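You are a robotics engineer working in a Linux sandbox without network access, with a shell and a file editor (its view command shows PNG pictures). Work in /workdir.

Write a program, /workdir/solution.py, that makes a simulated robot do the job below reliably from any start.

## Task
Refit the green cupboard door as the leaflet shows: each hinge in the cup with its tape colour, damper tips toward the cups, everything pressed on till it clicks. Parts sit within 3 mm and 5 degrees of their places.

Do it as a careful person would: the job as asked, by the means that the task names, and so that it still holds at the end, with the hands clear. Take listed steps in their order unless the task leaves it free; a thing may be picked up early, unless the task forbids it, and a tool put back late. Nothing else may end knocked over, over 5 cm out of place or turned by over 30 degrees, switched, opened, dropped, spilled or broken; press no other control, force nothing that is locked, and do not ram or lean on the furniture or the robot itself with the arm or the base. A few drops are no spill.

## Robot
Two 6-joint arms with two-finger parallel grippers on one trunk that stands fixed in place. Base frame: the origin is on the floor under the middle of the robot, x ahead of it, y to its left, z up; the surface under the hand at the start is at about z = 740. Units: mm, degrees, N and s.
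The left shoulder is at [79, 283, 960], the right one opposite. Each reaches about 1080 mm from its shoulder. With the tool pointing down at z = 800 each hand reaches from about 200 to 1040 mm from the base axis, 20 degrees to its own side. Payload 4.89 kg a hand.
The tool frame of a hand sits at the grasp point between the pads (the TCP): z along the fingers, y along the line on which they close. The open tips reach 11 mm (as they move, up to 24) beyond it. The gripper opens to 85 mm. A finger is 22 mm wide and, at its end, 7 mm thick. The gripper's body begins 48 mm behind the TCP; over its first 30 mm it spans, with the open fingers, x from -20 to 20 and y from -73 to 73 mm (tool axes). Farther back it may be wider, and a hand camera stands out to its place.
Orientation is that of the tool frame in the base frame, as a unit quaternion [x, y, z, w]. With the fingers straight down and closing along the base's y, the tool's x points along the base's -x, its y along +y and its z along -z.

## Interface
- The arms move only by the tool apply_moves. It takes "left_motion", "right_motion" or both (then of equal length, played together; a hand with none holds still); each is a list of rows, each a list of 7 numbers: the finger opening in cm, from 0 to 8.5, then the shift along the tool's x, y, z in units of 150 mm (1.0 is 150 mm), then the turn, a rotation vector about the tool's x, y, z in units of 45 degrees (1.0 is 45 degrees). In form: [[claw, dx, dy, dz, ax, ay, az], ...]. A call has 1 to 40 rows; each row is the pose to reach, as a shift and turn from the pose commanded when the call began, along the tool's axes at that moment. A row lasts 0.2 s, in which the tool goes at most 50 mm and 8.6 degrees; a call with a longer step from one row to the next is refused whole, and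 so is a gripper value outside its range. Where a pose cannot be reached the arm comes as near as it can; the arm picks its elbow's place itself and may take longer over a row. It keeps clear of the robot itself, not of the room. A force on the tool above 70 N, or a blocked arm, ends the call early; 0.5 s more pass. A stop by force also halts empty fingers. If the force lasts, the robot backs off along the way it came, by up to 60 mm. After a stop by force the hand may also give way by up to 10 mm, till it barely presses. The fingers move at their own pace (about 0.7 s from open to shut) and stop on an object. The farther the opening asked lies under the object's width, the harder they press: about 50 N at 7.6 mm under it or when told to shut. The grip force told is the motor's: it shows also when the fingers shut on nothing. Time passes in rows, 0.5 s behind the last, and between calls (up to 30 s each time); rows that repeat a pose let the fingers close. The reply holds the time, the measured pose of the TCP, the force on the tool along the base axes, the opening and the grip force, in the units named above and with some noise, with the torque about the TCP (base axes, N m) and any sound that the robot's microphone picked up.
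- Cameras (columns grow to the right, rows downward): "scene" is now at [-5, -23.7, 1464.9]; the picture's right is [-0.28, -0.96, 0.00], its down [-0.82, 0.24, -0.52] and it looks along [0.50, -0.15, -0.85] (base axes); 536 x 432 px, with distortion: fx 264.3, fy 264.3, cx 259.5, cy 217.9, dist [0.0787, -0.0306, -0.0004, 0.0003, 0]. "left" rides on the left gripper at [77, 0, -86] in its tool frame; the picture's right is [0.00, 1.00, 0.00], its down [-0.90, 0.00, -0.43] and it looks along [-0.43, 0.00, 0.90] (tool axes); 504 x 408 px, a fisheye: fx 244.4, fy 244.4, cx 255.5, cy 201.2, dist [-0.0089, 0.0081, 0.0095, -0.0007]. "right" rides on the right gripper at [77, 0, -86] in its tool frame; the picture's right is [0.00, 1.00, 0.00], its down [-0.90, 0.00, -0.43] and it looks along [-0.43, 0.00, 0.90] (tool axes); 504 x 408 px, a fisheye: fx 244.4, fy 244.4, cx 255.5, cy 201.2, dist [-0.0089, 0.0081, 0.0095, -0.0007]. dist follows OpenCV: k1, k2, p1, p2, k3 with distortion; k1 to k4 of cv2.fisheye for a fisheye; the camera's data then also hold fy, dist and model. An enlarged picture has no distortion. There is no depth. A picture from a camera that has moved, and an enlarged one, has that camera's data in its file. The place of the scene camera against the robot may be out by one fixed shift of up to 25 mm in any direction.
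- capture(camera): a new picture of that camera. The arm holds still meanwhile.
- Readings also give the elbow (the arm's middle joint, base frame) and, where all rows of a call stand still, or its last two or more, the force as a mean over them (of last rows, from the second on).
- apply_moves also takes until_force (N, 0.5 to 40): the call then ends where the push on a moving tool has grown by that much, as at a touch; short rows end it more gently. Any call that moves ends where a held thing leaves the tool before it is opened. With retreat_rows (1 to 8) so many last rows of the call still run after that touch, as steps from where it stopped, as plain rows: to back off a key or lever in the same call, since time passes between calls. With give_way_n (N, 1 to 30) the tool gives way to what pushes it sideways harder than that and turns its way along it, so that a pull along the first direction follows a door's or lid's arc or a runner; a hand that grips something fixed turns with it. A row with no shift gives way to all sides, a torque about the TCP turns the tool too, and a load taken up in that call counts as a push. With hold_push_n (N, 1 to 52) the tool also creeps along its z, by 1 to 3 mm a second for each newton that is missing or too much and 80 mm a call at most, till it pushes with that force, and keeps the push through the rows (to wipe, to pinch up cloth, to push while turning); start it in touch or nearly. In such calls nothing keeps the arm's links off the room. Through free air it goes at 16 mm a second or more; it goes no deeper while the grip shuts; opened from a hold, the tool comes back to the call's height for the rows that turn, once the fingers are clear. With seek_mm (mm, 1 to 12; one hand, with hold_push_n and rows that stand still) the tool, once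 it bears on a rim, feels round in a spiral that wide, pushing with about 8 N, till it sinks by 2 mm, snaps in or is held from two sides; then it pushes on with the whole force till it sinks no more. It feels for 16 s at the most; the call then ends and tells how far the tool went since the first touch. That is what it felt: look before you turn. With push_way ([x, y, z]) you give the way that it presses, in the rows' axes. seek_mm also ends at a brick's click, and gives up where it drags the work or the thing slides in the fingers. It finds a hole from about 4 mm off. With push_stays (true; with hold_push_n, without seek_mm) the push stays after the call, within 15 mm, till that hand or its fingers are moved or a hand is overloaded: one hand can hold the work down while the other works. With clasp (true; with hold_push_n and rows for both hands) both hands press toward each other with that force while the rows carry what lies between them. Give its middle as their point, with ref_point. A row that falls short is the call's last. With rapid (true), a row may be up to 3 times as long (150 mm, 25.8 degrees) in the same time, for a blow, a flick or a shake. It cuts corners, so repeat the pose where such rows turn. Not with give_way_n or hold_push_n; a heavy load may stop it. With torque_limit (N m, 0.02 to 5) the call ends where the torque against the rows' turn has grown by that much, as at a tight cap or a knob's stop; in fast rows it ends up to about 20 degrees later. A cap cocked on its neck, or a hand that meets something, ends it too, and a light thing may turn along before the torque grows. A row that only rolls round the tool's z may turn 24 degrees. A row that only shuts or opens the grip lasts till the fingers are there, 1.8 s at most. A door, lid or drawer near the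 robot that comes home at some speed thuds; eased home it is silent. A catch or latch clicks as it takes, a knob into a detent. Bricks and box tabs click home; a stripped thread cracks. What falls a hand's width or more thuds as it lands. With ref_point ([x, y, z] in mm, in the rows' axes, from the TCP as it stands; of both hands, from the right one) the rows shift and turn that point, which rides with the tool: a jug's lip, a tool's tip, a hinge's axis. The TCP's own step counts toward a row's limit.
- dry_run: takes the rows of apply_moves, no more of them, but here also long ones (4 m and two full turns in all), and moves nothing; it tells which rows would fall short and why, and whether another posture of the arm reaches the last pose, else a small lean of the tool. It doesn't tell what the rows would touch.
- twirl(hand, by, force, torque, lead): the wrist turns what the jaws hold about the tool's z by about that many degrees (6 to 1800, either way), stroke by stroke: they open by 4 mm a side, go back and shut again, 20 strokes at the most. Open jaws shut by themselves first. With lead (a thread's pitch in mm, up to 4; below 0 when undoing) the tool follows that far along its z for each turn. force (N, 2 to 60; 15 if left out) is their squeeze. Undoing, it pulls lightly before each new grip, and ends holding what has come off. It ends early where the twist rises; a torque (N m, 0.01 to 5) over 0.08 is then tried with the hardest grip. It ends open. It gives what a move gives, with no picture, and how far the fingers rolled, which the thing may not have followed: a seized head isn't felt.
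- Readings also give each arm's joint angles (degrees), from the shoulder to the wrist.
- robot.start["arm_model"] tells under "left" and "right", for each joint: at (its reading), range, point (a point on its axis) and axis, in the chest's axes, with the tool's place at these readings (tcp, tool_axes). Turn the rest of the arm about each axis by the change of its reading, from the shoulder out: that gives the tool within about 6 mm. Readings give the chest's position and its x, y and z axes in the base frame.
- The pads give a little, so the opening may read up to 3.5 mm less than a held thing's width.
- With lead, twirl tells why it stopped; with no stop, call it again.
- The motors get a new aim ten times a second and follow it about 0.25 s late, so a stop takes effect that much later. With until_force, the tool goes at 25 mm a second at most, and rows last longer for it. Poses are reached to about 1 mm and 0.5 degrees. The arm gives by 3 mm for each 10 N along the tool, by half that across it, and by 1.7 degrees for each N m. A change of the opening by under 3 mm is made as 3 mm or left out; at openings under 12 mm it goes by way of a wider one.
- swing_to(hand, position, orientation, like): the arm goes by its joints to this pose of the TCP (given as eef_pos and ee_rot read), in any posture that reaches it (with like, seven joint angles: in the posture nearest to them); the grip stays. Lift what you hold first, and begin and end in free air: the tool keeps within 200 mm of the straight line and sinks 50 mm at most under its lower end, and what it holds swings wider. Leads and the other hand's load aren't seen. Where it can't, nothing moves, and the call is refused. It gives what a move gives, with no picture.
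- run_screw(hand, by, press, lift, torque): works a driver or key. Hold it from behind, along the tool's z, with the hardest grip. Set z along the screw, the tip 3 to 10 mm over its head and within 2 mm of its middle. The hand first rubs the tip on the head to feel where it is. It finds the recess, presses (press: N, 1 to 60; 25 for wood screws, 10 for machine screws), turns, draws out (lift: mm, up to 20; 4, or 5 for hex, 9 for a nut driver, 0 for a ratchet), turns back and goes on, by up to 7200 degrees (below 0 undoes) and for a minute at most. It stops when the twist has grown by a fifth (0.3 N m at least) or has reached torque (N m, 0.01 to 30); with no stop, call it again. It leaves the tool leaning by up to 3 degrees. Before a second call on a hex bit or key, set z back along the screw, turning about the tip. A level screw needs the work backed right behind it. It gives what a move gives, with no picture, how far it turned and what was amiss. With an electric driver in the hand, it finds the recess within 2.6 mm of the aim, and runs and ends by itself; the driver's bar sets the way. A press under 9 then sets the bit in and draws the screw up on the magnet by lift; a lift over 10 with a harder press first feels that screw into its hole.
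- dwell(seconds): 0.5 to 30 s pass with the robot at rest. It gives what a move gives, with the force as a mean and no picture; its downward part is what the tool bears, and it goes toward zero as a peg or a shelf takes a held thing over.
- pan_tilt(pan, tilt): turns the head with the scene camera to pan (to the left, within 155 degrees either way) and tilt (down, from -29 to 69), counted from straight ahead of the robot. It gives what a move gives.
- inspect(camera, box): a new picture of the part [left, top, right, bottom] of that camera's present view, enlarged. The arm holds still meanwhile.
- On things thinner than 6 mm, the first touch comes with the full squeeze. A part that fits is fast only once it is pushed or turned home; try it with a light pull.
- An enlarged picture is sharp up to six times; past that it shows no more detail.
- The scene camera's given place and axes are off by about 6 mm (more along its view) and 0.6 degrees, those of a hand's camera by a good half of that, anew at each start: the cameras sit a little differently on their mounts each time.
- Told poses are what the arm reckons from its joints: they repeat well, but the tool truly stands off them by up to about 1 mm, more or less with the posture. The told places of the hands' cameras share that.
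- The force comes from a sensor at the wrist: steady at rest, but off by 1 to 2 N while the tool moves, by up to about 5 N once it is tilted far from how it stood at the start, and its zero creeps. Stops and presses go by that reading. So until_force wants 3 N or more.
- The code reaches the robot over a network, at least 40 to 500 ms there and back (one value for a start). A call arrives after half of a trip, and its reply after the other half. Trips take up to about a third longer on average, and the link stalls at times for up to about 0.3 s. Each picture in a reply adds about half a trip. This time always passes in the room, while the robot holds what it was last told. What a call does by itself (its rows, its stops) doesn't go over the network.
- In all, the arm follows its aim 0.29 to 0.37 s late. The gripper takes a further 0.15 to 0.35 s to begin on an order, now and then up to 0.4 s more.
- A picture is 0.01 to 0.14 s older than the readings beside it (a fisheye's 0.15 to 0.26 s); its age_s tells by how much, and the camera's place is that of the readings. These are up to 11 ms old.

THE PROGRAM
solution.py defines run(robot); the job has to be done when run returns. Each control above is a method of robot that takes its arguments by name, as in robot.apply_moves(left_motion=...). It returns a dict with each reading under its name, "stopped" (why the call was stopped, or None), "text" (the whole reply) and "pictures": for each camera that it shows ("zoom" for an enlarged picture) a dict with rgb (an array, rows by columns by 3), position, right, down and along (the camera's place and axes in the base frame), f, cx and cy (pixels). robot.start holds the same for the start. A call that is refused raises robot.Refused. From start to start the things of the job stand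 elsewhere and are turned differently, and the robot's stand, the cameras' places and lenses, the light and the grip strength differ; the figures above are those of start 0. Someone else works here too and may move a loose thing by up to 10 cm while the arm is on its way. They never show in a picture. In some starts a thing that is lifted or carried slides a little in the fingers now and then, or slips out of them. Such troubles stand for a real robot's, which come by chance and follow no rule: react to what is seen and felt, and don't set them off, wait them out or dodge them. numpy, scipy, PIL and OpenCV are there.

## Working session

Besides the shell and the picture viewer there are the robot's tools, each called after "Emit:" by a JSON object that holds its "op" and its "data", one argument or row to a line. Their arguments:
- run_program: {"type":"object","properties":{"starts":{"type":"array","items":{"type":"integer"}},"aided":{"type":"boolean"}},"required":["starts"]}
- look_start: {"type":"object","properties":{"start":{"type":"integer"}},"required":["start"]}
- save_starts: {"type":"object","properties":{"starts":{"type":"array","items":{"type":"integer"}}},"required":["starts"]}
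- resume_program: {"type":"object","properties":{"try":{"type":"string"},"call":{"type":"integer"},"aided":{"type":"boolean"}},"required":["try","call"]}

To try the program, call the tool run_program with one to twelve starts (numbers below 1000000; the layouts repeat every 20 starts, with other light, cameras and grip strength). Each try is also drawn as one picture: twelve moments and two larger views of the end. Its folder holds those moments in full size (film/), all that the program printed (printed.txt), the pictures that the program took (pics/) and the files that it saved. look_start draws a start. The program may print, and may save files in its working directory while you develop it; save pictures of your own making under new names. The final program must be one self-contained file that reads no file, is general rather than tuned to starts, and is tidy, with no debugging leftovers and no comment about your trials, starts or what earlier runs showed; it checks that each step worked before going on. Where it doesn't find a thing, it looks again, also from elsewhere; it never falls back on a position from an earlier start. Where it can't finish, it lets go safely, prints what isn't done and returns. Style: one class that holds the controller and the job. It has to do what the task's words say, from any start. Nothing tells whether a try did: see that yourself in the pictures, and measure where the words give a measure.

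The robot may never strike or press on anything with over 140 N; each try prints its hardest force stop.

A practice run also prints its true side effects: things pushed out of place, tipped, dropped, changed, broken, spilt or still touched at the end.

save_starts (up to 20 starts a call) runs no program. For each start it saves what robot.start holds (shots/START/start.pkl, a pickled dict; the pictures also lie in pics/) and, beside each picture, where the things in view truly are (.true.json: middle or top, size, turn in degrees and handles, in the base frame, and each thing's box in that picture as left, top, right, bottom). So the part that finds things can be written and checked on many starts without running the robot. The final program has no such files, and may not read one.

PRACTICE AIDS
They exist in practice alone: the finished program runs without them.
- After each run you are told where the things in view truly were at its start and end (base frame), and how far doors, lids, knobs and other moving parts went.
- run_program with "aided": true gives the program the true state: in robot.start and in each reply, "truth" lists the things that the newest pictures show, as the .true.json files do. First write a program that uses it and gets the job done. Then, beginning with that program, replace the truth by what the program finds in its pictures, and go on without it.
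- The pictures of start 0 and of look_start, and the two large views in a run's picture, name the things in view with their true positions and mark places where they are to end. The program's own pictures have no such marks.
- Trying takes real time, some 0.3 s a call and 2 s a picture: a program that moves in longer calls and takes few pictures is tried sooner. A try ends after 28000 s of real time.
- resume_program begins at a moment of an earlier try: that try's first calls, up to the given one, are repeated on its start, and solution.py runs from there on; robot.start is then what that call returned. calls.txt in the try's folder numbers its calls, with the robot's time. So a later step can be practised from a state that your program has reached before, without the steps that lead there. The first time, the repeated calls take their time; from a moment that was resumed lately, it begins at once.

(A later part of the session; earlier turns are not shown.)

```bash
cd /workdir; ls; ls dev runs; wc -l dev/g*.py; cat dev/g5.py
```

```text
dev
pics
runs
shots
solution.py
start0
dev:
base.py
dbg.py
e1.py
e2.py
e3.py
e4.py
e5.py
e6.py
e7.py
e8.py
g0.py
g1.py
g2.py
g3.py
g4.py
g5.py
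g6.py
geo_hinge.py
geo_rest.py
lib.py
mont.py
o
off.py
t_find.py
x0.py

runs:
002_start1
003_start0
004_start0
005_start0
005_start5
006_start0
006_start5
007_start20
007_start21
007_start22
007_start23
007_start24
007_start25
008_start20
008_start21
009_start20
009_start21
010_start20
011_start20
012_start20
013_start20
014_start0
  114 dev/g0.py
  243 dev/g1.py
   84 dev/g2.py
  351 dev/g3.py
  205 dev/g4.py
  424 dev/g5.py
  385 dev/g6.py
   24 dev/geo_hinge.py
   42 dev/geo_rest.py
 1872 total


# ---------------------------------------------------------------- the controller

TABLE_HEIGHT = 740.0
OTHER = dict(zip(HANDS, HANDS[::-1]))
PARKED = {hand: shift(380, 640 * side, 1100) @ DOWN for hand, side in zip(HANDS, SIDES)}
AREA_CORNER, AREA_EXTENT = np.array([-230.0, -560, 0]), np.array([560.0, 1040])
STAND_OFF, LIFT, SQUEEZE, RELEASE = 38.0, 22.0, 8.0, 8.0


class Trouble(Exception):
    """A step did not go as planned; the text says how."""


class DoorFitter:
    """Finds the door and its fittings with the hand cameras and presses them on in the leaflet's order."""

    def __init__(self, robot):
        self.robot, self.reply = robot, robot.start
        self.lenses = robot.start["pictures"]
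        self.arms = {hand: arm_geometry(robot.start, hand) for hand in HANDS}
        self.bias = {hand: np.eye(4) for hand in HANDS}
        self.lens_error = {hand: np.eye(4) for hand in HANDS}
        self.mounts = {hand: inverse(self.tool(hand)) @ camera_pose(self.lenses[hand]) for hand in HANDS}
        self.opening = dict.fromkeys(HANDS, FULL_OPENING)
        self.grey = {}
        self.door = self.jig = self.table = self.held = self.grip = self.active = self.entry = None
        self.floor = TABLE_HEIGHT
        self.boards, self.leaflets, self.parts, self.lost, self.tapes = [], [], [], [], {}
        self.clicks = self.searches = 0
        for body in KINDS:
            prepare_search(body)
        prepare_handling()

    def note(self, *words):
        pass

    # ------------------------------------------------------------ what is where

    def fixtures(self):
        return [(DOOR, self.door), (JIG, self.jig), *((BOARD, pose) for pose in self.boards)]

    def things(self, *but):
        parts = [(p.body, p.pose) for p in self.parts if p is not self.held and not any(p is q for q in but)]
        return self.fixtures() + [(LEAFLET, pose) for pose in self.leaflets] + parts

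    def near(self, point, *but):
        """The things that may hide something at the point."""
        return [(body, pose) for body, pose in self.things(*but) if body is not LEAFLET and np.linalg.norm(
            np.maximum(np.abs(carry(inverse(pose), point) - body.centre) - body.size / 2, 0)) < 90]

    def obstacles(self, hand, *but):
        """Boxes round all that is known, the parked arm, and what lies beyond the area that was looked over."""
        top, things = self.floor + 270, []
        bounds = [((150, 2000), (-2000, 2000), (self.floor - 60, self.floor))]
        bounds += [((x - 75, x + 75), (y - 75, y + 75), (0, z + 80)) for x, y, z in (a.base for a in self.arms.values())]
        if self.door is not None:
            x, y, _ = self.jig[:3, 3] + AREA_CORNER
            bounds += [((x + 120, 2000), (-2000, y - 60), (self.floor, top)),
                       ((x + AREA_EXTENT[0] + (120 if self.leaflets else -70), 2000), (-2000, 2000), (self.floor, top))]
            things = self.things(*but)
        frames, halves = boxes_of([(shape([box(*b, spacing=5000) for b in bounds]), np.eye(4))] + things)
        arm, parked = self.arms[OTHER[hand]], PARKED[OTHER[hand]][None]
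        arm_frames, arm_halves = arm_boxes(arm, parked, solve_arm(arm, parked)[2])
        return np.concatenate([frames, arm_frames[0]]), np.concatenate([halves, arm_halves + 15])

    def seat_of(self, body, side):
        if body is HINGE or body is BUFFER:
            return self.door @ shift(mirrored(CUP if body is HINGE else BUFFER_HOLE, side) + body.seat)
        return next(p.pose for p in self.parts if p.body is HINGE and p.side == side) @ shift(body.seat)

    def fitted(self):
        """The door with all that is fixed to it, as one shape in the door's frame."""
        return joined([(DOOR, np.eye(4))] + [(p.body, inverse(self.door) @ p.pose) for p in self.parts if p.side])

    # ------------------------------------------------------------ moving

    def tool(self, hand):
        rot = Rotation.from_quat(self.reply[hand + "_ee_rot"]).as_matrix()
        return self.bias[hand] @ frame(rot, self.reply[hand + "_eef_pos"])

    def call(self, name, **arguments):
        reply = getattr(self.robot, name)(**arguments)
        self.clicks += bool(re.search(r"heard:.*(snap|click)", reply["text"]))
        return reply

    def rows(self, hand, poses):
        changes = np.array([untwist(inverse(self.tool(hand)) @ pose) for pose in poses])
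        rows = np.column_stack([np.full(len(poses), self.opening[hand] / 10), changes[:, :3] / 150,
                                np.degrees(changes[:, 3:]) / 45])
        return {hand + "_motion": rows.round(5).tolist()}

    def play(self, hand, poses, rest=1, **options):
        """Leads the tool through the poses; tells why it stopped early, if it did."""
        poses = list(poses) + [poses[-1]] * rest
        for first in range(0, len(poses), 40):
            self.reply = self.call("apply_moves", **self.rows(hand, poses[first:first + 40]), **options)
            if self.reply["stopped"] or "out of reach" in self.reply["text"]:
                return self.reply["stopped"] or "out of reach"
        return None

    def slide(self, hand, goal, step=8.0, rest=1, **options):
        return self.play(hand, line(self.tool(hand), goal, step), rest, **options)

    def withdraw(self, hand, goal):
        """Goes straight to a pose close by, also when the arm is still sprung from a push."""
        for _ in range(3):
            self.slide(hand, goal, 7, 3)
            if apart(self.tool(hand), goal)[0] < 3:
                break

    def set_opening(self, hand, opening):
        self.opening[hand] = float(np.clip(opening, 0, FULL_OPENING))
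        self.play(hand, [self.tool(hand)], 5)

    def ways(self, hand, start, goal, opening, load, obstacles):
        """Lists of tool poses from start to goal that keep clear of everything, the lowest first."""
        arm, top = self.arms[hand], max(start[2, 3], goal[2, 3])
        ends, _ = room(arm, np.array([start, goal]), opening, obstacles, load)
        for ample, lift, aside in itertools.product((10, 2), (None, 0, 20, 45, 80, 140, 230), (0, 100, -100)):
            if lift is None and aside:
                continue
            ups = [] if lift is None else [shift(aside, 0, top + lift - p[2, 3]) @ p for p in (start, goal)]
            corners = [start, *(p for p, end in zip(ups, (start, goal)) if apart(p, end)[0] > 1), goal]
            legs = [glide(arm, a, b) for a, b in zip(corners, corners[1:])]
            if any(leg is None for leg in legs):
                continue
            poses = sum(legs, [])
            if np.abs(np.diff(solve_arm(arm, [start] + poses)[0], axis=0)).max() > 25:
                continue
            dense = np.array([p for a, b in zip([start] + poses, poses) for p in line(a, b, 9)])
            away = [np.linalg.norm(dense[:, :2, 3] - p[:2, 3], axis=1) + 20 * np.abs(dense - p)[:, :3, :3].max((1, 2))
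                    for p in (start, goal)]
            needed = np.minimum(ample, np.min([end - 1.5 + 0.15 * a for end, a in zip(ends, away)], axis=0))
            if (room(arm, dense, opening, obstacles, load)[0] >= needed).all():
                yield poses

    def route(self, hand, start, goal, opening, part=None, beyond=()):
        """The first clear way that the arm can follow; a goal that has none is avoided from then on."""
        load = part and (part.body, part.in_hand)
        for poses in itertools.islice(self.ways(hand, start, goal, opening, load, self.obstacles(hand, part)), 6):
            trial = [start, *poses[::len(poses) // 30 + 1], goal, *beyond]
            if "fall short" not in self.call("dry_run", **self.rows(hand, trial))["text"]:
                return poses
        self.arms[hand].barred.append(goal)
        raise Trouble(f"there is no clear way for the {hand} hand")

    def travel(self, hand, goal, opening=None):
        """Goes to a pose by a clear way and lets the arm settle."""
        if self.active not in (None, hand):
            self.park(self.active)
        self.active = hand
        opening = self.opening[hand] if opening is None else opening
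        poses = self.route(hand, self.tool(hand), goal, max(opening, self.reply[hand + "_finger_gap"]), self.held)
        self.opening[hand] = opening
        stopped = self.play(hand, poses, rest=4)
        if stopped or apart(self.tool(hand), goal)[0] > 6:
            raise Trouble(f"the {hand} hand did not get there ({stopped})")

    def park(self, hand):
        self.active = hand
        self.travel(hand, PARKED[hand], FULL_OPENING)
        self.active = None

    def touch(self, hand, point, yaw, depth):
        """Lowers the shut finger tips onto a point, going up to `depth` past it; returns the pose that was aimed at."""
        poses = np.array([shift(point) @ turn(Z, yaw + more) @ DOWN @ shift(0, 0, -finger_reach(0))
                          for more in range(0, 360, 90)])
        costs = tightness(*room(self.arms[hand], shift(0, 0, 1.5) @ poses, 0, self.obstacles(hand), enough=3))
        if np.isinf(costs.min()):
            raise Trouble("there is no room for the finger tips")
        pose = poses[np.argmin(costs + [apart(self.tool(hand), p)[1] / 400 for p in poses])]
        self.travel(hand, shift(0, 0, depth + 10) @ pose, 0)
        self.withdraw(hand, shift(0, 0, depth + 2) @ pose)
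        if not self.slide(hand, shift(0, 0, -depth) @ pose, 1.5, 2, until_force=4):
            self.withdraw(hand, shift(0, 0, 30) @ pose)
            raise Trouble("the finger tips felt nothing")
        return pose

    # ------------------------------------------------------------ looking

    def aimed(self, hand, rot, point, distance):
        """The tool pose with that rotation from which the camera looks straight at the point."""
        camera = rot @ self.mounts[hand]
        return shift(point - camera[:3, 3] - distance * camera[:3, 2]) @ rot

    def usable(self, hand, poses):
        """A cost for each pose to look from; infinite where it is out of reach or too tight."""
        gaps, margin = room(self.arms[hand], np.array(poses), FULL_OPENING, self.obstacles(hand), enough=20)
        return np.where((gaps > 12) & (margin > 3), np.maximum(0, 12 - margin) / 6, np.inf)

    def zoom(self, hand, point, half):
        """An enlarged picture that shows `half` mm to each side of a point."""
        lens, tool = self.lenses[hand], self.tool(hand)
        ahead = carry(inverse(tool @ self.mounts[hand] @ self.lens_error[hand]), point)
        size = np.array(lens["rgb"].shape[1::-1]) - 1
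        reach = np.clip(lens["f"] * np.arctan(half / np.linalg.norm(ahead)), 24, 150)
        middle = np.clip(fisheye_pixel(lens, ahead), reach, size - reach)
        corners = [int(c) for c in (*(middle - reach), *(middle + reach))]
        picture = self.call("inspect", camera=hand, box=corners)["pictures"]["zoom"]
        view = view_of(picture, picture["rgb"])
        view.hand, view.pose = hand, self.bias[hand] @ view.told @ self.lens_error[hand]
        view.screens = [(finger_shape(round(self.reply[hand + "_finger_gap"])), tool)]
        view.grey = self.grey.get(hand)
        return view

    def go_to_first(self, hand, poses, price=0.5):
        """Takes the open hand to the first of the poses that can be used, and tells whether there was one."""
        for _ in range(3):
            costs = self.usable(hand, poses) + price * np.arange(len(poses))
            if np.isinf(costs.min()):
                break
            with contextlib.suppress(Trouble):
                self.travel(hand, poses[int(costs.argmin())], FULL_OPENING)
                return True
        return False

    def find_door(self):
        for pan, tilt in ((-15, 58), (15, 58), (-45, 55), (45, 55), (0, 40)):
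            self.robot.pan_tilt(pan=pan, tilt=tilt)
            picture = self.robot.capture(camera="scene")["pictures"]["scene"]
            self.door = self.jig = green_slab(picture, self.floor + DOOR_HEIGHT)
            if self.door is not None:
                return
        raise Trouble("the green door is not to be seen")

    def calibrate_hand(self, hand, side):
        """Looks at the door from several sides to learn how the hand's camera truly sits."""
        def look(point, half, distance, yaw, pitch):
            point = carry(self.door, point)
            rots = [turn(Z, yaw + more) @ turn(Y, pitch - lean) @ DOWN for lean in (0, 12, 24) for more in (0, -25, 25)]
            if self.go_to_first(hand, [self.aimed(hand, r, point, distance) for r in rots]):
                return self.zoom(hand, point, half)
            return None

        first = not self.grey
        overview = look((0, 0, 0), 235, 380, 0, 10)
        if overview is None:
            raise Trouble("the door is out of reach")
        door = overview.door = locate_door(overview, self.door, 56, np.r_[-6:7, 174:187])
        if agreement(DOOR, door, [overview], 1.0)[0] < 0.4:
            raise Trouble("the door's cups are not to be seen")
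        views, cup = [overview], mirrored(CUP, side)
        if first:
            self.door = self.jig = shift(door[:3, 3]) @ turn(Z, yaw_of(door))
        for stance in ((mirrored(BUFFER_HOLE, side) * 0.95, 50, 170, 0, 5), (cup, 50, 170, 90, 0), (cup, 50, 190, 0, 25),
                       (cup, 50, 130, 0, -8), (cup, 50, 170, -90, 0)):
            view = look(*stance)
            if view:
                view.door = locate_door(view, self.door, 21, [0])
                if agreement(DOOR, view.door, [view], 0.4, [(JIG, view.door)])[0] > 0.5:
                    views.append(view)
        if len(views) < 4:
            raise Trouble("too few clear pictures of the door")
        aim = self.touch(hand, carry(self.door, (60, 40 * side, 0)), 0, 4 if not first else 14)
        felt = shift(0, 0, self.tool(hand)[2, 3] - aim[2, 3]) @ self.door
        self.withdraw(hand, shift(0, 0, 40) @ self.tool(hand))
        self.lens_error[hand], door = calibrate(views, felt)
        self.grey[hand] = grey_of([overview])
        if first:
            self.door = self.jig = door
            self.floor = door[2, 3] - DOOR_HEIGHT
            patches = np.array([carry(door, (35, 105 * s, 0)) for s in SIDES])
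            overview.pose = overview.told @ self.lens_error[hand]
            self.tapes = dict(zip(SIDES, tint(sample(overview.smooth, pixels_of(overview, patches)[None])[0])))
        else:
            self.bias[hand] = shift(self.door[:3, 3] - door[:3, 3])
        self.note("calibrated", hand, len(views), untwist(self.lens_error[hand]) * np.repeat([1, 57.3], 3), door[:3, 3], yaw_of(door), self.grey[hand])

    def survey(self, jitter):
        """Pictures of the whole area, each piece of it from two sides."""
        corner, views = self.jig[:3, 3] + AREA_CORNER + jitter, []
        places = corner[1] + np.linspace(20, AREA_EXTENT[1] - 40, 5)
        stations = [(row, k) for row in range(2) for k in range(5)[::1 - 2 * row]]
        for hand in sorted(HANDS, key=lambda h: h != self.active):
            for row, k in list(stations):
                eye = np.array([corner[0] + 140 + 200 * row, places[k], self.jig[2, 3] + 390])
                poses = [self.aimed(hand, turn(Y, -lean) @ DOWN, eye, 0) for lean in (0, 12, 24, 36)]
                if (eye[1] > -30) != (hand == "left") and not np.isinf(self.usable(OTHER[hand], poses).min()):
                    continue
                if not self.go_to_first(hand, poses, 1):
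                    continue
                stations.remove((row, k))
                for j in {max(k - 1, 0), min(k, 3)}:
                    middle = (corner[0] + 140 + 280 * row, places[j:j + 2].mean(), self.floor)
                    views.append(self.zoom(hand, np.array(middle), 152))
        for view in views:
            view.edges = picture_edges(view)
        return views

    def find_furniture(self, views):
        """Finds the table's near corner, the boards and the leaflets."""
        def find(body, outline, corner, extent, yaws, least):
            for view in views:
                sift_edges(view, self.fixtures() + [(LEAFLET, pose) for pose in self.leaflets], only_grey=False)
            height = outline[0, 2]
            score, pose = find_outline(outline, views, np.r_[self.jig[:2, 3] + corner, self.floor + height], extent, yaws)
            self.note("outline", score, pose[:3, 3] - self.jig[:3, 3], yaw_of(pose))
            return [refine(body, pose @ shift(0, 0, -height), views, (4, 3, 2, 1), trust=LYING_FLAT)] * int(score > least)

        self.boards, self.leaflets = [], []
        top = BOARD.edges[(BOARD.edges[:, 2] == 10) & (BOARD.owner == 0)][::3]
        for corner in ((-130, 170), (-130, -470)):
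            self.boards += find(BOARD, top, corner, (320, 300), np.arange(-60, 60, 1.5), 0.2)
        foot = edge_rows(between((0, -210, 0), (0, 210, 0), 6), Y, Z, Z)
        self.leaflets += find(LEAFLET, foot, (180, -300), (170, 600), np.arange(-35, 35), 0.25)
        self.leaflets += find(LEAFLET, foot, (180, -850), (170, 330), np.arange(-35, 35), 0.12)
        rim = TABLE.edges[(TABLE.edges[:, 2] == 0) & (np.abs(TABLE.edges[:, :2]) < (450, 900)).all(1)][::2]
        self.table = find(TABLE, rim, (-330, 330), (210, 200), np.arange(-3, 3.1, 0.5), 0.3)

    def sift(self, views, *more):
        for view in views:
            sift_edges(view, [*self.things(), *((TABLE, pose) for pose in self.table), *more])

    def floors_at(self, point):
        """The heights on which a part near the point may lie."""
        heights = {self.floor}
        for body, pose in self.things():
            outside = np.abs(carry(inverse(pose), point) - body.centre)[:2] - body.size[:2] / 2
            if body is DOOR and outside.max() < -20:
                heights.discard(self.floor)
            if body is not LEAFLET and body is not JIG and outside.max() < 15:
                heights.add(pose[2, 3] + 10 if body is BOARD else carry(pose, body.corners)[:, 2].max())
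        return sorted(heights)

    def close_ups(self, point, half):
        for hand in self.hands_for(point):
            views = self.look_round(hand, point, half)
            if views:
                return views
        return []

    def look_round(self, hand, point, half):
        """Three pictures of a spot from sides as different as the room allows."""
        height = 50 + 1.15 * half
        outward = unit(np.cross(point - self.arms[hand].base, Z))
        poses = np.array([shift(point) @ turn(outward, lean) @ turn(Z, yaw) @ DOWN @ shift(0, 0, -height)
                          for lean in (0, 15, 30) for yaw in range(0, 360, 15)])
        costs = self.usable(hand, poses) + np.repeat([0, 1.5, 4], 24)
        poses, costs = poses[np.isfinite(costs)], costs[np.isfinite(costs)]
        if len(poses) < 6:
            return None
        sights = unit((poses @ self.mounts[hand])[:, :3, 3] - point)
        spread = np.degrees(np.arccos(np.clip(sights @ sights.T, -1, 1)))
        rolls = solve_arm(self.arms[hand], poses)[0][:, 5]
        costs = costs + np.abs(rolls) / 100
        merit = (np.minimum(np.minimum(spread[:, :, None], spread[:, None]), spread[None])
                 - costs[:, None, None] - costs[:, None] - costs)
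        chosen = sorted(np.unravel_index(merit.argmax(), merit.shape), key=lambda k: rolls[k])
        views = []
        for k in chosen[::-1 if self.reply[hand + "_joint angles"][6] > 0 else 1]:
            if self.go_to_first(hand, poses[np.argsort(spread[k])]):
                views.append(self.zoom(hand, point, half))
                views[-1].edges = picture_edges(views[-1])
        return views if len(views) > 1 else None

    def hands_for(self, point):
        """Both hands, the one that is better placed for the point first."""
        border = max(self.jig[1, 3], -120) + {"left": -80, "right": 80, None: 0}[self.active]
        return HANDS if point[1] > border else HANDS[::-1]

    def examine(self, point, half, kinds):
        """Looks closely at a spot; a part that lies there is entered in the list and returned."""
        views = self.close_ups(point, half)
        if not views:
            return None
        self.boards = [refine(BOARD, pose, views, (2, 1, 0.6), self.near(point), (1, 1, 20, 100, 100, 3))
                       for pose in self.boards]
        self.sift(views)
        part = identify(point, kinds, views, self.near(point), self.floors_at(point), 0.3)
        self.note("examine", self.active, point, part and (part.body.name, part.share, part.worth, middle_of(part), angle_between(part.pose[:3, 2], Z)))
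        if not part or part.share < 0.55 or part.worth < 14 or lowest_point(part.body, part.pose) < self.floor - 2.5:
            return None
        part.side, part.tried, part.tape = None, [], None
        if part.body is HINGE:
            spots = [pixels_of(v, carry(part.pose, [(x, 0, 19.5) for x in (91, 95, 99)])) for v in views]
            part.tape = np.median([tint(sample(v.smooth, s[None])[0]) for v, s in zip(views, spots)], axis=(0, 1))
        self.parts.append(part)
        return part

    def missing(self):
        return [body for body in KINDS if sum(p.body is body for p in self.parts) < 2]

    def explained(self, spot, parts):
        return any((np.abs(carry(inverse(p.pose), spot) - p.body.centre) < p.body.size / 2 + 7).all() for p in parts)

    def pursue(self, views, corner, extent):
        """Examines the spots in an area where the pictures show something that is not in the list."""
        self.sift(views)
        spots = [s for s in loose_spots(views, np.r_[corner[:2], self.floor + 12], extent)
                 if all((carry(inverse(pose), s)[:2] * [1, -1] > 0).all() for pose in self.table)]
        hints, count = [], 2 * len(KINDS) - len(self.parts)
        for spot in spots[:40]:
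            shown = [v for v in views if in_picture(v, pixels_of(v, spot), 15)]
            wanted = [b for b in self.missing() if b is not HINGE or sum(h.body is b for h in hints + self.parts) < 2]
            if shown and wanted and not self.explained(spot, hints + self.parts):
                hint = identify(spot, wanted, shown, self.near(spot), self.floors_at(spot), 0.5)
                self.note("hint", spot, hint and (hint.body.name, hint.share, hint.worth))
                if hint and hint.worth > (40 if hint.body is HINGE else 4):
                    hints.append(hint)
                    self.sift(shown, *((h.body, h.pose) for h in hints))
            if sum(h.worth > 14 for h in hints) > count:
                break
        hints.sort(key=lambda h: -h.worth)
        hints[:count] = sorted(hints[:count], key=lambda h: (self.hands_for(middle_of(h))[0] != self.active, middle_of(h)[0]))
        places = [(middle_of(h), h.body.size.max() / 2 + 20) for h in hints]
        for point, half in places + [(s, 45) for s in spots[:3 + count] if not self.explained(s, hints)]:
            if self.missing() and not self.explained(point, self.parts):
                self.examine(point, max(half, 40), [b for b in KINDS if b is not HINGE or half > 60])

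    def search_area(self):
        """Looks over the whole area, from other standpoints each time."""
        views = self.survey(np.array([25, 45, 0]) * (0, 1, -1)[self.searches % 3])
        self.searches += 1
        self.find_furniture(views)
        self.pursue(views, self.jig[:3, 3] + AREA_CORNER, AREA_EXTENT)

    def search_near(self, part):
        """Looks for a part where it last was, and then round that place."""
        point = middle_of(part)
        point[2] = min(point[2], max(self.floors_at(point)) + 12)
        if not self.examine(point, part.body.size.max() / 2 + 25, [part.body]):
            self.pursue(self.close_ups(point, 150), point - 135, (270, 270))
```

```bash
cd /workdir; cat dev/g6.py; cat dev/dbg.py dev/e6.py dev/e8.py
```

```text
    # ------------------------------------------------------------ planning

    def pick_costs(self, hand, part, family, poses):
        """What the room round the part adds to the cost of each tool pose, and how wide to open there."""
        arm, obstacles = self.arms[hand], self.obstacles(hand, part)
        costs, openings = np.full(len(poses), np.inf), np.zeros(len(poses))
        shut, margin = room(arm, poses, family.width, obstacles, enough=3)
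        above, margin_above = room(arm, poses @ shift(0, 0, -STAND_OFF), family.width + 12, obstacles, enough=5)
        index = np.flatnonzero((shut > 0.5) & (above > 4))
        for extra, price in ((12, 0), (7, 0.3), (4, 0.9)) * (len(index) > 0):
            gaps, _ = room(arm, poses[index], family.width + extra, obstacles, enough=3)
            cost = price + tightness(np.minimum(gaps, shut[index]), np.minimum(margin, margin_above)[index])
            better = cost < costs[index]
            costs[index[better]], openings[index[better]] = cost[better], family.width + extra
        return costs, openings

    def place_costs(self, hand, part, family, poses):
        arm, obstacles = self.arms[hand], self.obstacles(hand, part)
        gaps, margin = room(arm, poses, family.width + RELEASE, obstacles, enough=3)
        index = np.flatnonzero(gaps > 0.5)
        for other in (poses[index] @ shift(0, 0, -STAND_OFF), shift(0, 0, 20) @ poses[index]) * (len(index) > 0):
            other_gaps, other_margin = room(arm, other, family.width + RELEASE, obstacles, enough=3)
            gaps[index], margin[index] = np.minimum(gaps[index], other_gaps), np.minimum(margin[index], other_margin)
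        return tightness(gaps, margin)

    def plan(self, part, goals, final):
        """The cheapest way to take the part and bring it to one of the goals, which differ only in their turn."""
        best = Record(cost=np.inf)
        options = [(hand, family, *stance) for hand in self.hands_for(middle_of(part)) for family in part.body.grasps
                   if family.final or not final for stance in stances(part, family, final)]
        for hand, family, start, price in options:
            picks, leans = start @ family.poses, tilts(goals[0] @ family.poses)
            least = family.costs + (tilts(picks) / 55) ** 2 + (leans / (40 if final and part.body.turns else 90)) ** 2
            least += price + 0.1 * (hand != self.active) + (max(0, -self.arms[hand].side * start[1, 3]) / 400) ** 2
            least[(tilts(picks) > 65) | (leans > 85)] = np.inf
            for tried in part.tried:
                least += 1.5 * np.exp(-np.abs((picks - tried)[:, :3] * [8, 8, 8, 0.3]).sum((1, 2)) / 6)
            for chunk in np.array_split(np.argsort(least), len(least) // 120):
                chunk = chunk[least[chunk] < best.cost]
                if not len(chunk):
                    break
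                costs, openings = self.pick_costs(hand, part, family, picks[chunk])
                keep = costs + least[chunk] < best.cost
                if keep.any():
                    chunk, costs, openings = chunk[keep], costs[keep], openings[keep]
                    places = (goals[:, None] @ family.poses[chunk]).reshape(-1, 4, 4)
                    total = self.place_costs(hand, part, family, places).reshape(len(goals), -1) + costs + least[chunk]
                    goal, k = np.unravel_index(total.argmin(), total.shape)
                    if total[goal, k] < best.cost:
                        best = Record(cost=total[goal, k], hand=hand, family=family, goal=goals[goal], opening=openings[k],
                                      pick=inverse(part.pose) @ picks[chunk[k]], grasp=family.poses[chunk[k]])
        return best

    def plan_to_seat(self, part, side):
        return self.plan(part, equivalents(part.body, self.seat_of(part.body, side) @ shift(0, 0, part.body.slack)), True)

    def resting_places(self, part, up):
        """Poses on a free piece of the door in which the given direction of the part points up."""
        others = [middle_of(p) for p in self.parts if p is not part]
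        spots = carry(self.door, [(-25, 0, 0), (-25, 75, 0), (-25, -75, 0), (45, 0, 0)])
        spot = max(spots, key=lambda s: min([70, *(np.linalg.norm(s - other) for other in others)]))
        lie = tipped(up, Z) @ shift(-part.body.centre)
        lie = shift(0, 0, -lowest_point(part.body, lie)) @ lie
        return np.array([shift(spot) @ turn(Z, yaw) @ lie for yaw in range(0, 360, 30)])

    def plan_to_rest(self, part):
        """A way to put the part down on the door, lying as nearly right as can be had."""
        best = Record(cost=np.inf)
        for up, rank in part.body.rests:
            if best.cost == np.inf or rank == best.rank:
                plan = self.plan(part, self.resting_places(part, up), False)
                plan.rank = rank
                best = min(best, plan, key=lambda p: p.cost)
        return best

    def plan_step(self, part, side):
        """The plan for the part's next move, and whether it leads to its seat or to a rest on the way."""
        direct = self.plan_to_seat(part, side)
        if direct.cost > 1:
            rest = self.plan_to_rest(part)
            on_door = (np.abs(carry(inverse(self.door), middle_of(part))[:2]) < (60, 100)).all()
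            if rest.cost < direct.cost and (rest.rank < rank_of(part) or not on_door or part.tried):
                pose, part.pose = part.pose, rest.goal
                onward = self.plan_to_seat(part, side).cost
                part.pose = pose
                if rest.cost + 0.6 + min(onward, 8) < direct.cost:
                    return rest, False
        return direct, True

    # ------------------------------------------------------------ handling

    def holds(self):
        return self.reply[self.active + "_finger_gap"] > self.opening[self.active] + 2.5

    def forget(self, part):
        """Strikes a part from the list and notes where to look for it."""
        self.parts = [p for p in self.parts if p is not part]
        self.lost.append(part)

    def confirm(self, hand, part):
        """Checks from close by that the part lies where it was seen, and corrects its pose."""
        body, others = part.body, self.near(middle_of(part), part)
        view = self.zoom(hand, middle_of(part), body.size.max() / 2 + 16)
        pose = refine(body, part.pose, [view], (1.8, 1.2, 0.8, 0.5), others, (2, 2, 2, 3, 3, 3))
        share, count = agreement(body, pose, [view], 0.35, others)
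        self.note("confirm", body.name, share, count, carry(pose, body.centre) - middle_of(part), apart(pose, part.pose)[1])
        if count > 12 and share < 0.45:
            self.forget(part)
            raise Trouble(f"the {body.name} no longer lies where it was seen")
        part.pose = pose if count > 12 else part.pose

    def take(self, part, plan):
        """Grips a part and lifts it, once it is sure that it can be carried to its goal."""
        hand, body, width = plan.hand, part.body, plan.family.width
        self.travel(hand, part.pose @ plan.pick @ shift(0, 0, -STAND_OFF), plan.opening)
        self.confirm(hand, part)
        goal, place, part.in_hand = part.pose @ plan.pick, plan.goal @ plan.grasp, inverse(plan.grasp)
        self.route(hand, shift(0, 0, LIFT) @ goal, shift(0, 0, LIFT) @ place, width, part, [place])
        part.tried.append(goal)
        self.entry = self.tool(hand)
        stopped = (self.slide(hand, goal @ shift(0, 0, -6), 5, 2, until_force=5)
                   or self.slide(hand, goal, 2, 2, until_force=4))
        if stopped and apart(self.tool(hand), goal)[0] > 2:
            self.forget(part)
            raise Trouble(f"the fingers met something on the way to the {body.name}")
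        part.in_hand = shift((inverse(self.tool(hand)) @ goal)[:3, 3] * [1, 0, 1]) @ part.in_hand
        self.set_opening(hand, width - SQUEEZE)
        if not self.holds() or self.reply[hand + "_finger_gap"] > plan.opening - 1.5:
            self.set_opening(hand, plan.opening)
            self.forget(part)
            raise Trouble(f"the fingers did not shut on the {body.name}")
        self.held, self.grip, self.entry = part, plan.family, None
        if self.slide(hand, shift(0, 0, LIFT) @ self.tool(hand), 5) or not self.holds():
            raise Trouble(f"the {body.name} did not come up")

    def let_go(self):
        """Opens the fingers and draws them back."""
        hand, part = self.active, self.held
        part.pose = self.tool(hand) @ part.in_hand
        self.set_opening(hand, max(self.grip.width, self.reply[hand + "_finger_gap"]) + RELEASE)
        self.held = None
        self.withdraw(hand, self.tool(hand) @ shift(0, 0, -STAND_OFF))

    def set_down(self):
        """Puts the held part down on the door, or else right below the hand."""
        hand, part = self.active, self.held
        ups = [up for up, _ in part.body.rests] + [(self.tool(hand) @ part.in_hand)[2, :3]]
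        for poses in (self.resting_places(part, up) @ inverse(part.in_hand) for up in ups):
            costs = self.place_costs(hand, part, self.grip, poses) + np.where(tilts(poses) > 86, np.inf, 0)
            costs += [apart(self.tool(hand), pose)[1] / 400 for pose in poses]
            if any(self.try_to_reach(hand, shift(0, 0, LIFT) @ poses[k]) for k in np.argsort(costs)[:3] if costs[k] < np.inf):
                break
        height = lowest_point(part.body, self.tool(hand) @ part.in_hand) - self.floor
        if self.holds():
            self.slide(hand, shift(0, 0, -height - 6) @ self.tool(hand), 1.7, until_force=4)
        self.let_go()
        self.forget(part)

    def try_to_reach(self, hand, pose):
        """Tells whether the carrying is over, because the hand got there or has lost its load."""
        with contextlib.suppress(Trouble):
            self.travel(hand, pose)
            return True
        return not self.holds()

    def recover(self):
        """Leaves the active hand empty and in free air."""
        if self.held and self.holds():
            self.withdraw(self.active, shift(0, 0, 15) @ self.tool(self.active))
            self.set_down()
        elif self.held:
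            self.held.pose = self.tool(self.active) @ self.held.in_hand
            self.forget(self.held)
            self.held = None
            self.withdraw(self.active, shift(0, 0, 40) @ self.tool(self.active))
        elif self.entry is not None:
            self.withdraw(self.active, self.entry)
        self.entry = None

    # ------------------------------------------------------------ fitting

    def door_in(self, views, part):
        """The motion that takes the door and what is fixed to it to where these pictures show them."""
        fixed = [(DOOR, np.eye(4))] + [(p.body, inverse(self.door) @ p.pose) for p in self.parts if p.side and p is not part]
        body, screens = joined(fixed), [(part.body, part.pose), (JIG, self.jig)]
        door = refine(body, self.door, views, (2.5, 1.5, 0.8, 0.5), screens, (0.5, 0.5, 2, 100, 100, 5))
        share, count = agreement(body, door, views, 0.35, screens)
        self.note("door", share, count, (door - self.door)[:3, 3], yaw_of(door))
        if share < 0.35:
            raise Trouble("the door does not show where it was")
        return door @ inverse(self.door)

    def sight_held(self, view):
        """Measures how the part sits in the fingers, between which it may have slid or swung."""
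        part, tool = self.held, self.tool(self.active)
        body, turning = part.body, np.where(self.grip.axis, 0.2, 3)

        def fit(in_hand, trust):
            pose = refine(body, tool @ in_hand, [view], (2, 1.3, 0.8, 0.5), trust=(trust, trust, trust, *turning))
            return agreement(body, pose, [view], 0.35)[0], pose

        share, pose = fit(part.in_hand, 2)
        self.note("held", share, untwist(inverse(tool @ part.in_hand) @ pose) * np.repeat([1, 57.3], 3))
        pivot = shift(0, 0, finger_reach(self.grip.width) - 6)
        slides = [pivot @ shift(x, 0, z) @ turn(Y, angle) @ inverse(pivot) @ part.in_hand
                  for x in (-6, -3, 0, 3, 6) for z in (-3, 0, 3, 6) for angle in (-14, -7, 0, 7, 14)]
        slides.sort(key=lambda in_hand: -agreement(body, tool @ in_hand, [view], 1.0)[0])
        rival_share, rival = max((fit(in_hand, 0.3) for in_hand in [part.in_hand] + slides[:8]), key=lambda f: f[0])
        self.note("rival", rival_share, untwist(inverse(tool @ part.in_hand) @ rival) * np.repeat([1, 57.3], 3))
        if rival_share > share + 0.07:
            share, pose = rival_share, rival
        if share < 0.4:
            raise Trouble(f"the {body.name} does not show as it should in the fingers")
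        part.pose, part.in_hand = pose, inverse(tool) @ pose

    def push(self, hand, force, **options):
        down = -self.tool(hand)[2, :3]
        return self.play(hand, [self.tool(hand)], 6, hold_push_n=force, push_way=down.round(4).tolist(), **options)

    def insert(self, part, side, plan):
        """Lines the held part up over its seat by sight, lowers it in by feel and lets go."""
        hand, body = plan.hand, part.body
        seat = nominal = shift(0, 0, -body.slack) @ plan.goal
        above = lambda height: shift(0, 0, height) @ seat @ inverse(part.in_hand)
        left_to_go = lambda: (self.tool(hand) @ part.in_hand - seat)[2, 3]
        for _ in range(3):
            self.travel(hand, above(body.entry + 9))
            close = self.zoom(hand, carry(self.tool(hand) @ part.in_hand, body.centre), body.size.max() / 2 + 12)
            self.sight_held(close)
            seat = self.door_in([close, self.zoom(hand, seat[:3, 3], 85)], part) @ nominal
            if not body.turns:
                seat = frame((tipped(part.pose[:3, 2], Z) @ part.pose)[:3, :3], seat[:3, 3])
            if np.all(np.less(apart(self.tool(hand), above(body.entry + 9)), (4, 4))):
                break
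        if room(self.arms[hand], above(body.slack + 2)[None], self.grip.width, self.obstacles(hand))[0][0] < 0:
            raise Trouble(f"the {body.name} has slid too far in the fingers")
        self.slide(hand, above(body.entry + 3), 3, 3)
        self.slide(hand, above(body.entry + 2), 3, 2)
        self.note("over", (self.tool(hand) @ part.in_hand - seat)[:3, 3])
        self.slide(hand, above(-5), 1.2, 2, until_force=7)
        self.note("touch", (self.tool(hand) @ part.in_hand - seat)[:3, 3], self.clicks)
        if self.holds() and left_to_go() > body.proud + 1.5:
            self.push(hand, 12, seek_mm=4)
            self.note("seek", (self.tool(hand) @ part.in_hand - seat)[:3, 3], self.clicks)
        if not self.holds() or left_to_go() > body.proud + 2:
            raise Trouble(f"the {body.name} does not go into its place")
        self.let_go()

    def offset(self, part, seat, views):
        """How far the pictures show a part to be off its seat: sideways, upward, and in angle."""
        body, others = part.body, self.near(seat[:3, 3], part)
        error = self.door_in(views, part)
        poses = [refine(body, error @ guess, views, (2.5, 1.5, 0.8, 0.5), others, (1, 1, 1, 0.3, 0.3, 0.3))
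                 for guess in (seat, shift(0, 0, body.proud) @ seat, part.pose)]
        share, pose = max(((agreement(body, p, views, 0.35, others)[0], p) for p in poses), key=lambda f: f[0])
        part.pose = inverse(error) @ pose
        away = (part.pose - seat)[:3, 3]
        angle = apart(part.pose, seat)[1] if body.turns else angle_between(part.pose[:3, 2], Z)
        self.note("offset", share, away, untwist(inverse(seat) @ part.pose)[3:] * 57.3)
        return (np.linalg.norm(away[:2]), away[2], angle) if share > 0.4 else (np.inf,) * 3

    def press(self, hand, part, seat):
        """Presses a part home with the shut finger tips."""
        top = carry(seat, part.body.top) + max(0, (part.pose - seat)[2, 3]) * Z
        aim = self.touch(hand, top, yaw_of(seat), 6)
        self.note("tips touch", (self.tool(hand) - aim)[:3, 3], self.tool(hand)[2, 3] - finger_reach(0) - carry(seat, part.body.top)[2])
        for force in (25, 51):
            self.push(hand, force)
            self.note("tips push", force, self.tool(hand)[2, 3] - finger_reach(0) - carry(seat, part.body.top)[2], self.clicks)
        self.withdraw(hand, shift(0, 0, 30) @ aim)

    def fasten(self, part, side, plan):
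        """Puts a held part in its place and presses it home; raises Trouble unless it is heard and seen to be so."""
        body, clicks = part.body, self.clicks
        seat = shift(0, 0, -body.slack) @ plan.goal
        self.insert(part, side, plan)
        middle, half = carry(seat, body.centre), body.size.max() / 2 + 25
        try:
            aside, up, angle = self.offset(part, seat, [self.zoom(plan.hand, middle, half), self.zoom(plan.hand, middle, 85)])
            for _ in range(3):
                if aside > 3 or up > body.proud + 3 or angle > 16:
                    break
                if self.clicks == clicks:
                    self.press(plan.hand, part, seat)
                aside, up, angle = self.offset(part, seat, self.close_ups(middle, half + 15))
                if self.clicks > clicks and aside < 2.2 and abs(up) < 2 and angle < 4.5:
                    part.side = side
                    return
        finally:
            if not part.side:
                self.forget(part)
        raise Trouble(f"the {body.name} did not click home")

    # ------------------------------------------------------------ the job

    def choose(self, body, side):
        """The loose part to fit on that side; looks for it if it is not in the list."""
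        for _ in range(4):
            while self.lost:
                self.search_near(self.lost.pop())
            loose = [p for p in self.parts if p.body is body and not p.side and (body is not HINGE or side == min(
                SIDES, key=lambda s: np.linalg.norm(p.tape - self.tapes[s])))]
            if loose:
                return max(loose, key=lambda p: side * middle_of(p)[1])
            if self.searches > 5:
                break
            self.search_area()
        raise Trouble(f"the {body.name} is not to be found")

    def move_aside(self, parts):
        """Moves the first of the parts that can be gripped onto the door; tells whether there was one."""
        for part in parts:
            plan = self.plan_to_rest(part)
            if plan.cost < np.inf:
                self.note("aside", part.body.name, show_plan(plan))
                self.take(part, plan)
                self.set_down()
                return True
        return False

    def loose_near(self, body, pose, distance):
        """The loose small parts that lie within a distance of a body's outline, seen from above."""
        gap = lambda p: np.linalg.norm(np.maximum(
            np.abs(carry(inverse(pose), middle_of(p)) - body.centre) - body.size / 2, 0)[:2]) - p.body.size.max() / 2
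        return sorted((p for p in self.parts if not p.side and p.pose is not pose and gap(p) < distance), key=gap)

    def advance(self, body, side):
        """Makes one move toward having a part of that kind in its place; tells whether it is there."""
        part = self.choose(body, side)
        if body is HINGE and self.move_aside(p for p in self.loose_near(HINGE, self.seat_of(HINGE, side), 40)
                                             if p is not part):
            return False
        plan, final = self.plan_step(part, side)
        self.note("plan", body.name, side, final, show_plan(plan))
        if plan.cost == np.inf:
            if not self.move_aside(self.loose_near(body, part.pose, 45)):
                self.forget(part)
                raise Trouble(f"there is no way to grip the {body.name}")
            return False
        self.take(part, plan)
        if final:
            self.fasten(part, side, plan)
        else:
            self.set_down()
        return final

    def fit(self, body, side):
        for _ in range(14):
            try:
                if self.advance(body, side):
                    return
            except (Trouble, self.robot.Refused) as trouble:
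                print(f"Trying again: {trouble}.")
                self.note("TROUBLE", trouble)
                self.recover()
        raise Trouble(f"the {body.name} could not be fitted")

    def get_ready(self):
        for hand in HANDS:
            self.park(hand)
        self.find_door()
        for hand, side in zip(HANDS, SIDES):
            self.calibrate_hand(hand, side)
        self.search_area()

    def fit_all(self):
        for body in KINDS:
            for side in SIDES[::-1 if self.active == "right" else 1]:
                if not any(p.body is body and p.side == side for p in self.parts):
                    self.fit(body, side)

    def run(self):
        try:
            self.get_ready()
            self.fit_all()
        except (Trouble, self.robot.Refused) as trouble:
            print(f"Giving up: {trouble}.")
        with contextlib.suppress(Trouble, self.robot.Refused):
            self.recover()
            if self.active:
                self.park(self.active)
        undone = [f"{'left' if side > 0 else 'right'} {body.name}" for body in KINDS for side in SIDES
                  if not any(p.body is body and p.side == side for p in self.parts)]
        print("Not done: " + ", ".join(undone) + "." if undone else "The door is refitted.")


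import pickle, time, traceback
np.set_printoptions(precision=2, suppress=True, linewidth=200)
class Spy:
    def __init__(s, robot):
        s._r=robot; s.start=robot.start; s.Refused=robot.Refused; s.n=0; s.log=open('log.txt','w'); s.t0=time.time()
    def __getattr__(s, name):
        f=getattr(s._r,name)
        def call(**kw):
            try: r=f(**kw)
            except s.Refused as e:
                print('   REFUSED',name,e,file=s.log,flush=True); raise
            s.n+=1
            if name=='dry_run':
                if 'short' in r['text']: print('#%d dry'%s.n,len(list(kw.values())[0]),r['text'][:130],file=s.log,flush=True)
            elif name!='inspect' and name!='capture':
                h='left' if 'left_motion' in kw or kw.get('hand')=='left' else 'right'
                opts={k:v for k,v in kw.items() if 'motion' not in k and k!='push_way'}
                m=kw.get(h+'_motion')
                extra=[l for l in r['text'].split('\n') if not l.startswith(('left_','right_','time_s','chest','head pan','left joints allow','right joints allow','stopped in row'))]
                print('#%d t%.0f %s %s rows%s w%s'%(s.n,r['time_s'],name[:5],h[0],m and len(m),m and round(m[-1][0]*10)),opts or '',np.array(r[h+'_eef_pos']),'F',np.array(r[h+'_ft_force']),'gap',r[h+'_finger_gap'],r[h+'_grasp_force'],(r['stopped'] or '').replace('the force on the tool changed by as much as was asked; the commanded pose now lies on the row\'s line, as far along as the tool got','TOUCH'),' / '.join(extra)[:200],file=s.log,flush=True)
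            return r
        return call
def fmt(w):
    if isinstance(w,(float,np.floating)): return '%.2f'%w
    if isinstance(w,(tuple,list)): return '('+' '.join(map(fmt,w))+')'
    return str(w)
class Dev(DoorFitter):
    def plan(s,part,goals,final):
        p=super().plan(part,goals,final)
        if p.cost<np.inf: p.ptilt=tilts(part.pose@p.pick)
        return p
    def advance(s,body,side):
        while s.lost: s.search_near(s.lost.pop())
        s.dump(f'state{s.robot.n}.pkl',False); s.note('STATE',s.robot.n)
        return super().advance(body,side)
    def note(s,*w): print('  >',*map(fmt,w),'[%ds]'%(time.time()-s.robot.t0),file=s.robot.log,flush=True)
    def zoom(s,hand,point,half):
        v=super().zoom(hand,point,half)
        s.__dict__.setdefault('shots',{})[s.robot.n]=dict(hand=hand,pose=v.pose,told=v.told,tool=s.tool(hand),grey=v.grey,point=point,half=half,gap=s.reply[hand+'_finger_gap'])
        print('#%d zoom'%s.robot.n,np.array(point),round(half),file=s.robot.log,flush=True)
        return v
    def dump(s,name='state.pkl',shots=True):
        d={k:v for k,v in vars(s).items() if k not in('robot','lenses','reply','parts','held','lost','grip')}
        d['parts']=[{**vars(p),'body':p.body.name} for p in s.parts]
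        d['tools']={h:s.tool(h) for h in HANDS}; d['held']=[i for i,p in enumerate(s.parts) if p is s.held]; d['n']=s.robot.n
        if not shots: d.pop('shots',None)
        pickle.dump(d,open(name,'wb'))
    def restore(s,path):
        d=pickle.load(open(path,'rb')); body={b.name:b for b in KINDS}
        d['parts']=[Record(**{**p,'body':body[p['body']]}) for p in d['parts']]
        d['held']=d['parts'][d['held'][0]] if d['held'] else None
        d.pop('shots',None); d.pop('n'); d.pop('arms'); d.pop('lost',None); vars(s).update(d)
def show_plan(p):
    if p.cost==np.inf: return 'none'
    return 'cost %.2f %s w%.0f open%.0f tilt %.0f/%.0f tip %s'%(p.cost,p.hand[0],p.family.width,p.opening,p.ptilt,tilts(p.goal@p.grasp),carry(p.grasp,(0,0,finger_reach(p.family.width))).round(1))
def resumed(robot,run,name='state.pkl'):
    import json
    old=pickle.load(open('/workdir/shots/0/start.pkl','rb'))
    class R:
        Refused=robot.Refused
        def __getattr__(s,n): return getattr(robot,n)
    r=R(); r.start={**old,**robot.start,'pictures':old['pictures']}
    e=Dev(Spy(r)); e.restore(f'/workdir/runs/{run}/{name}')
    first=sorted(__import__('glob').glob('/workdir/runs/*_'+run.split('_')[1]+'/pics/000_left.json'))[0]
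    e.lenses={h:{**json.load(open(first.replace('left',h))),'rgb':old['pictures'][h]['rgb']} for h in HANDS}
    return e
def run(robot):
    e=resumed(robot,'010_start20')
    try: e.fit_all()
    except Exception: print(traceback.format_exc()[-600:])
    e.dump()
def run(robot):
    e=Dev(Spy(robot))
    try: e.run()
    except Exception: print(traceback.format_exc()[-600:])
    e.dump(); print('real',round(time.time()-e.robot.t0),'cpu',round(time.process_time()))
```

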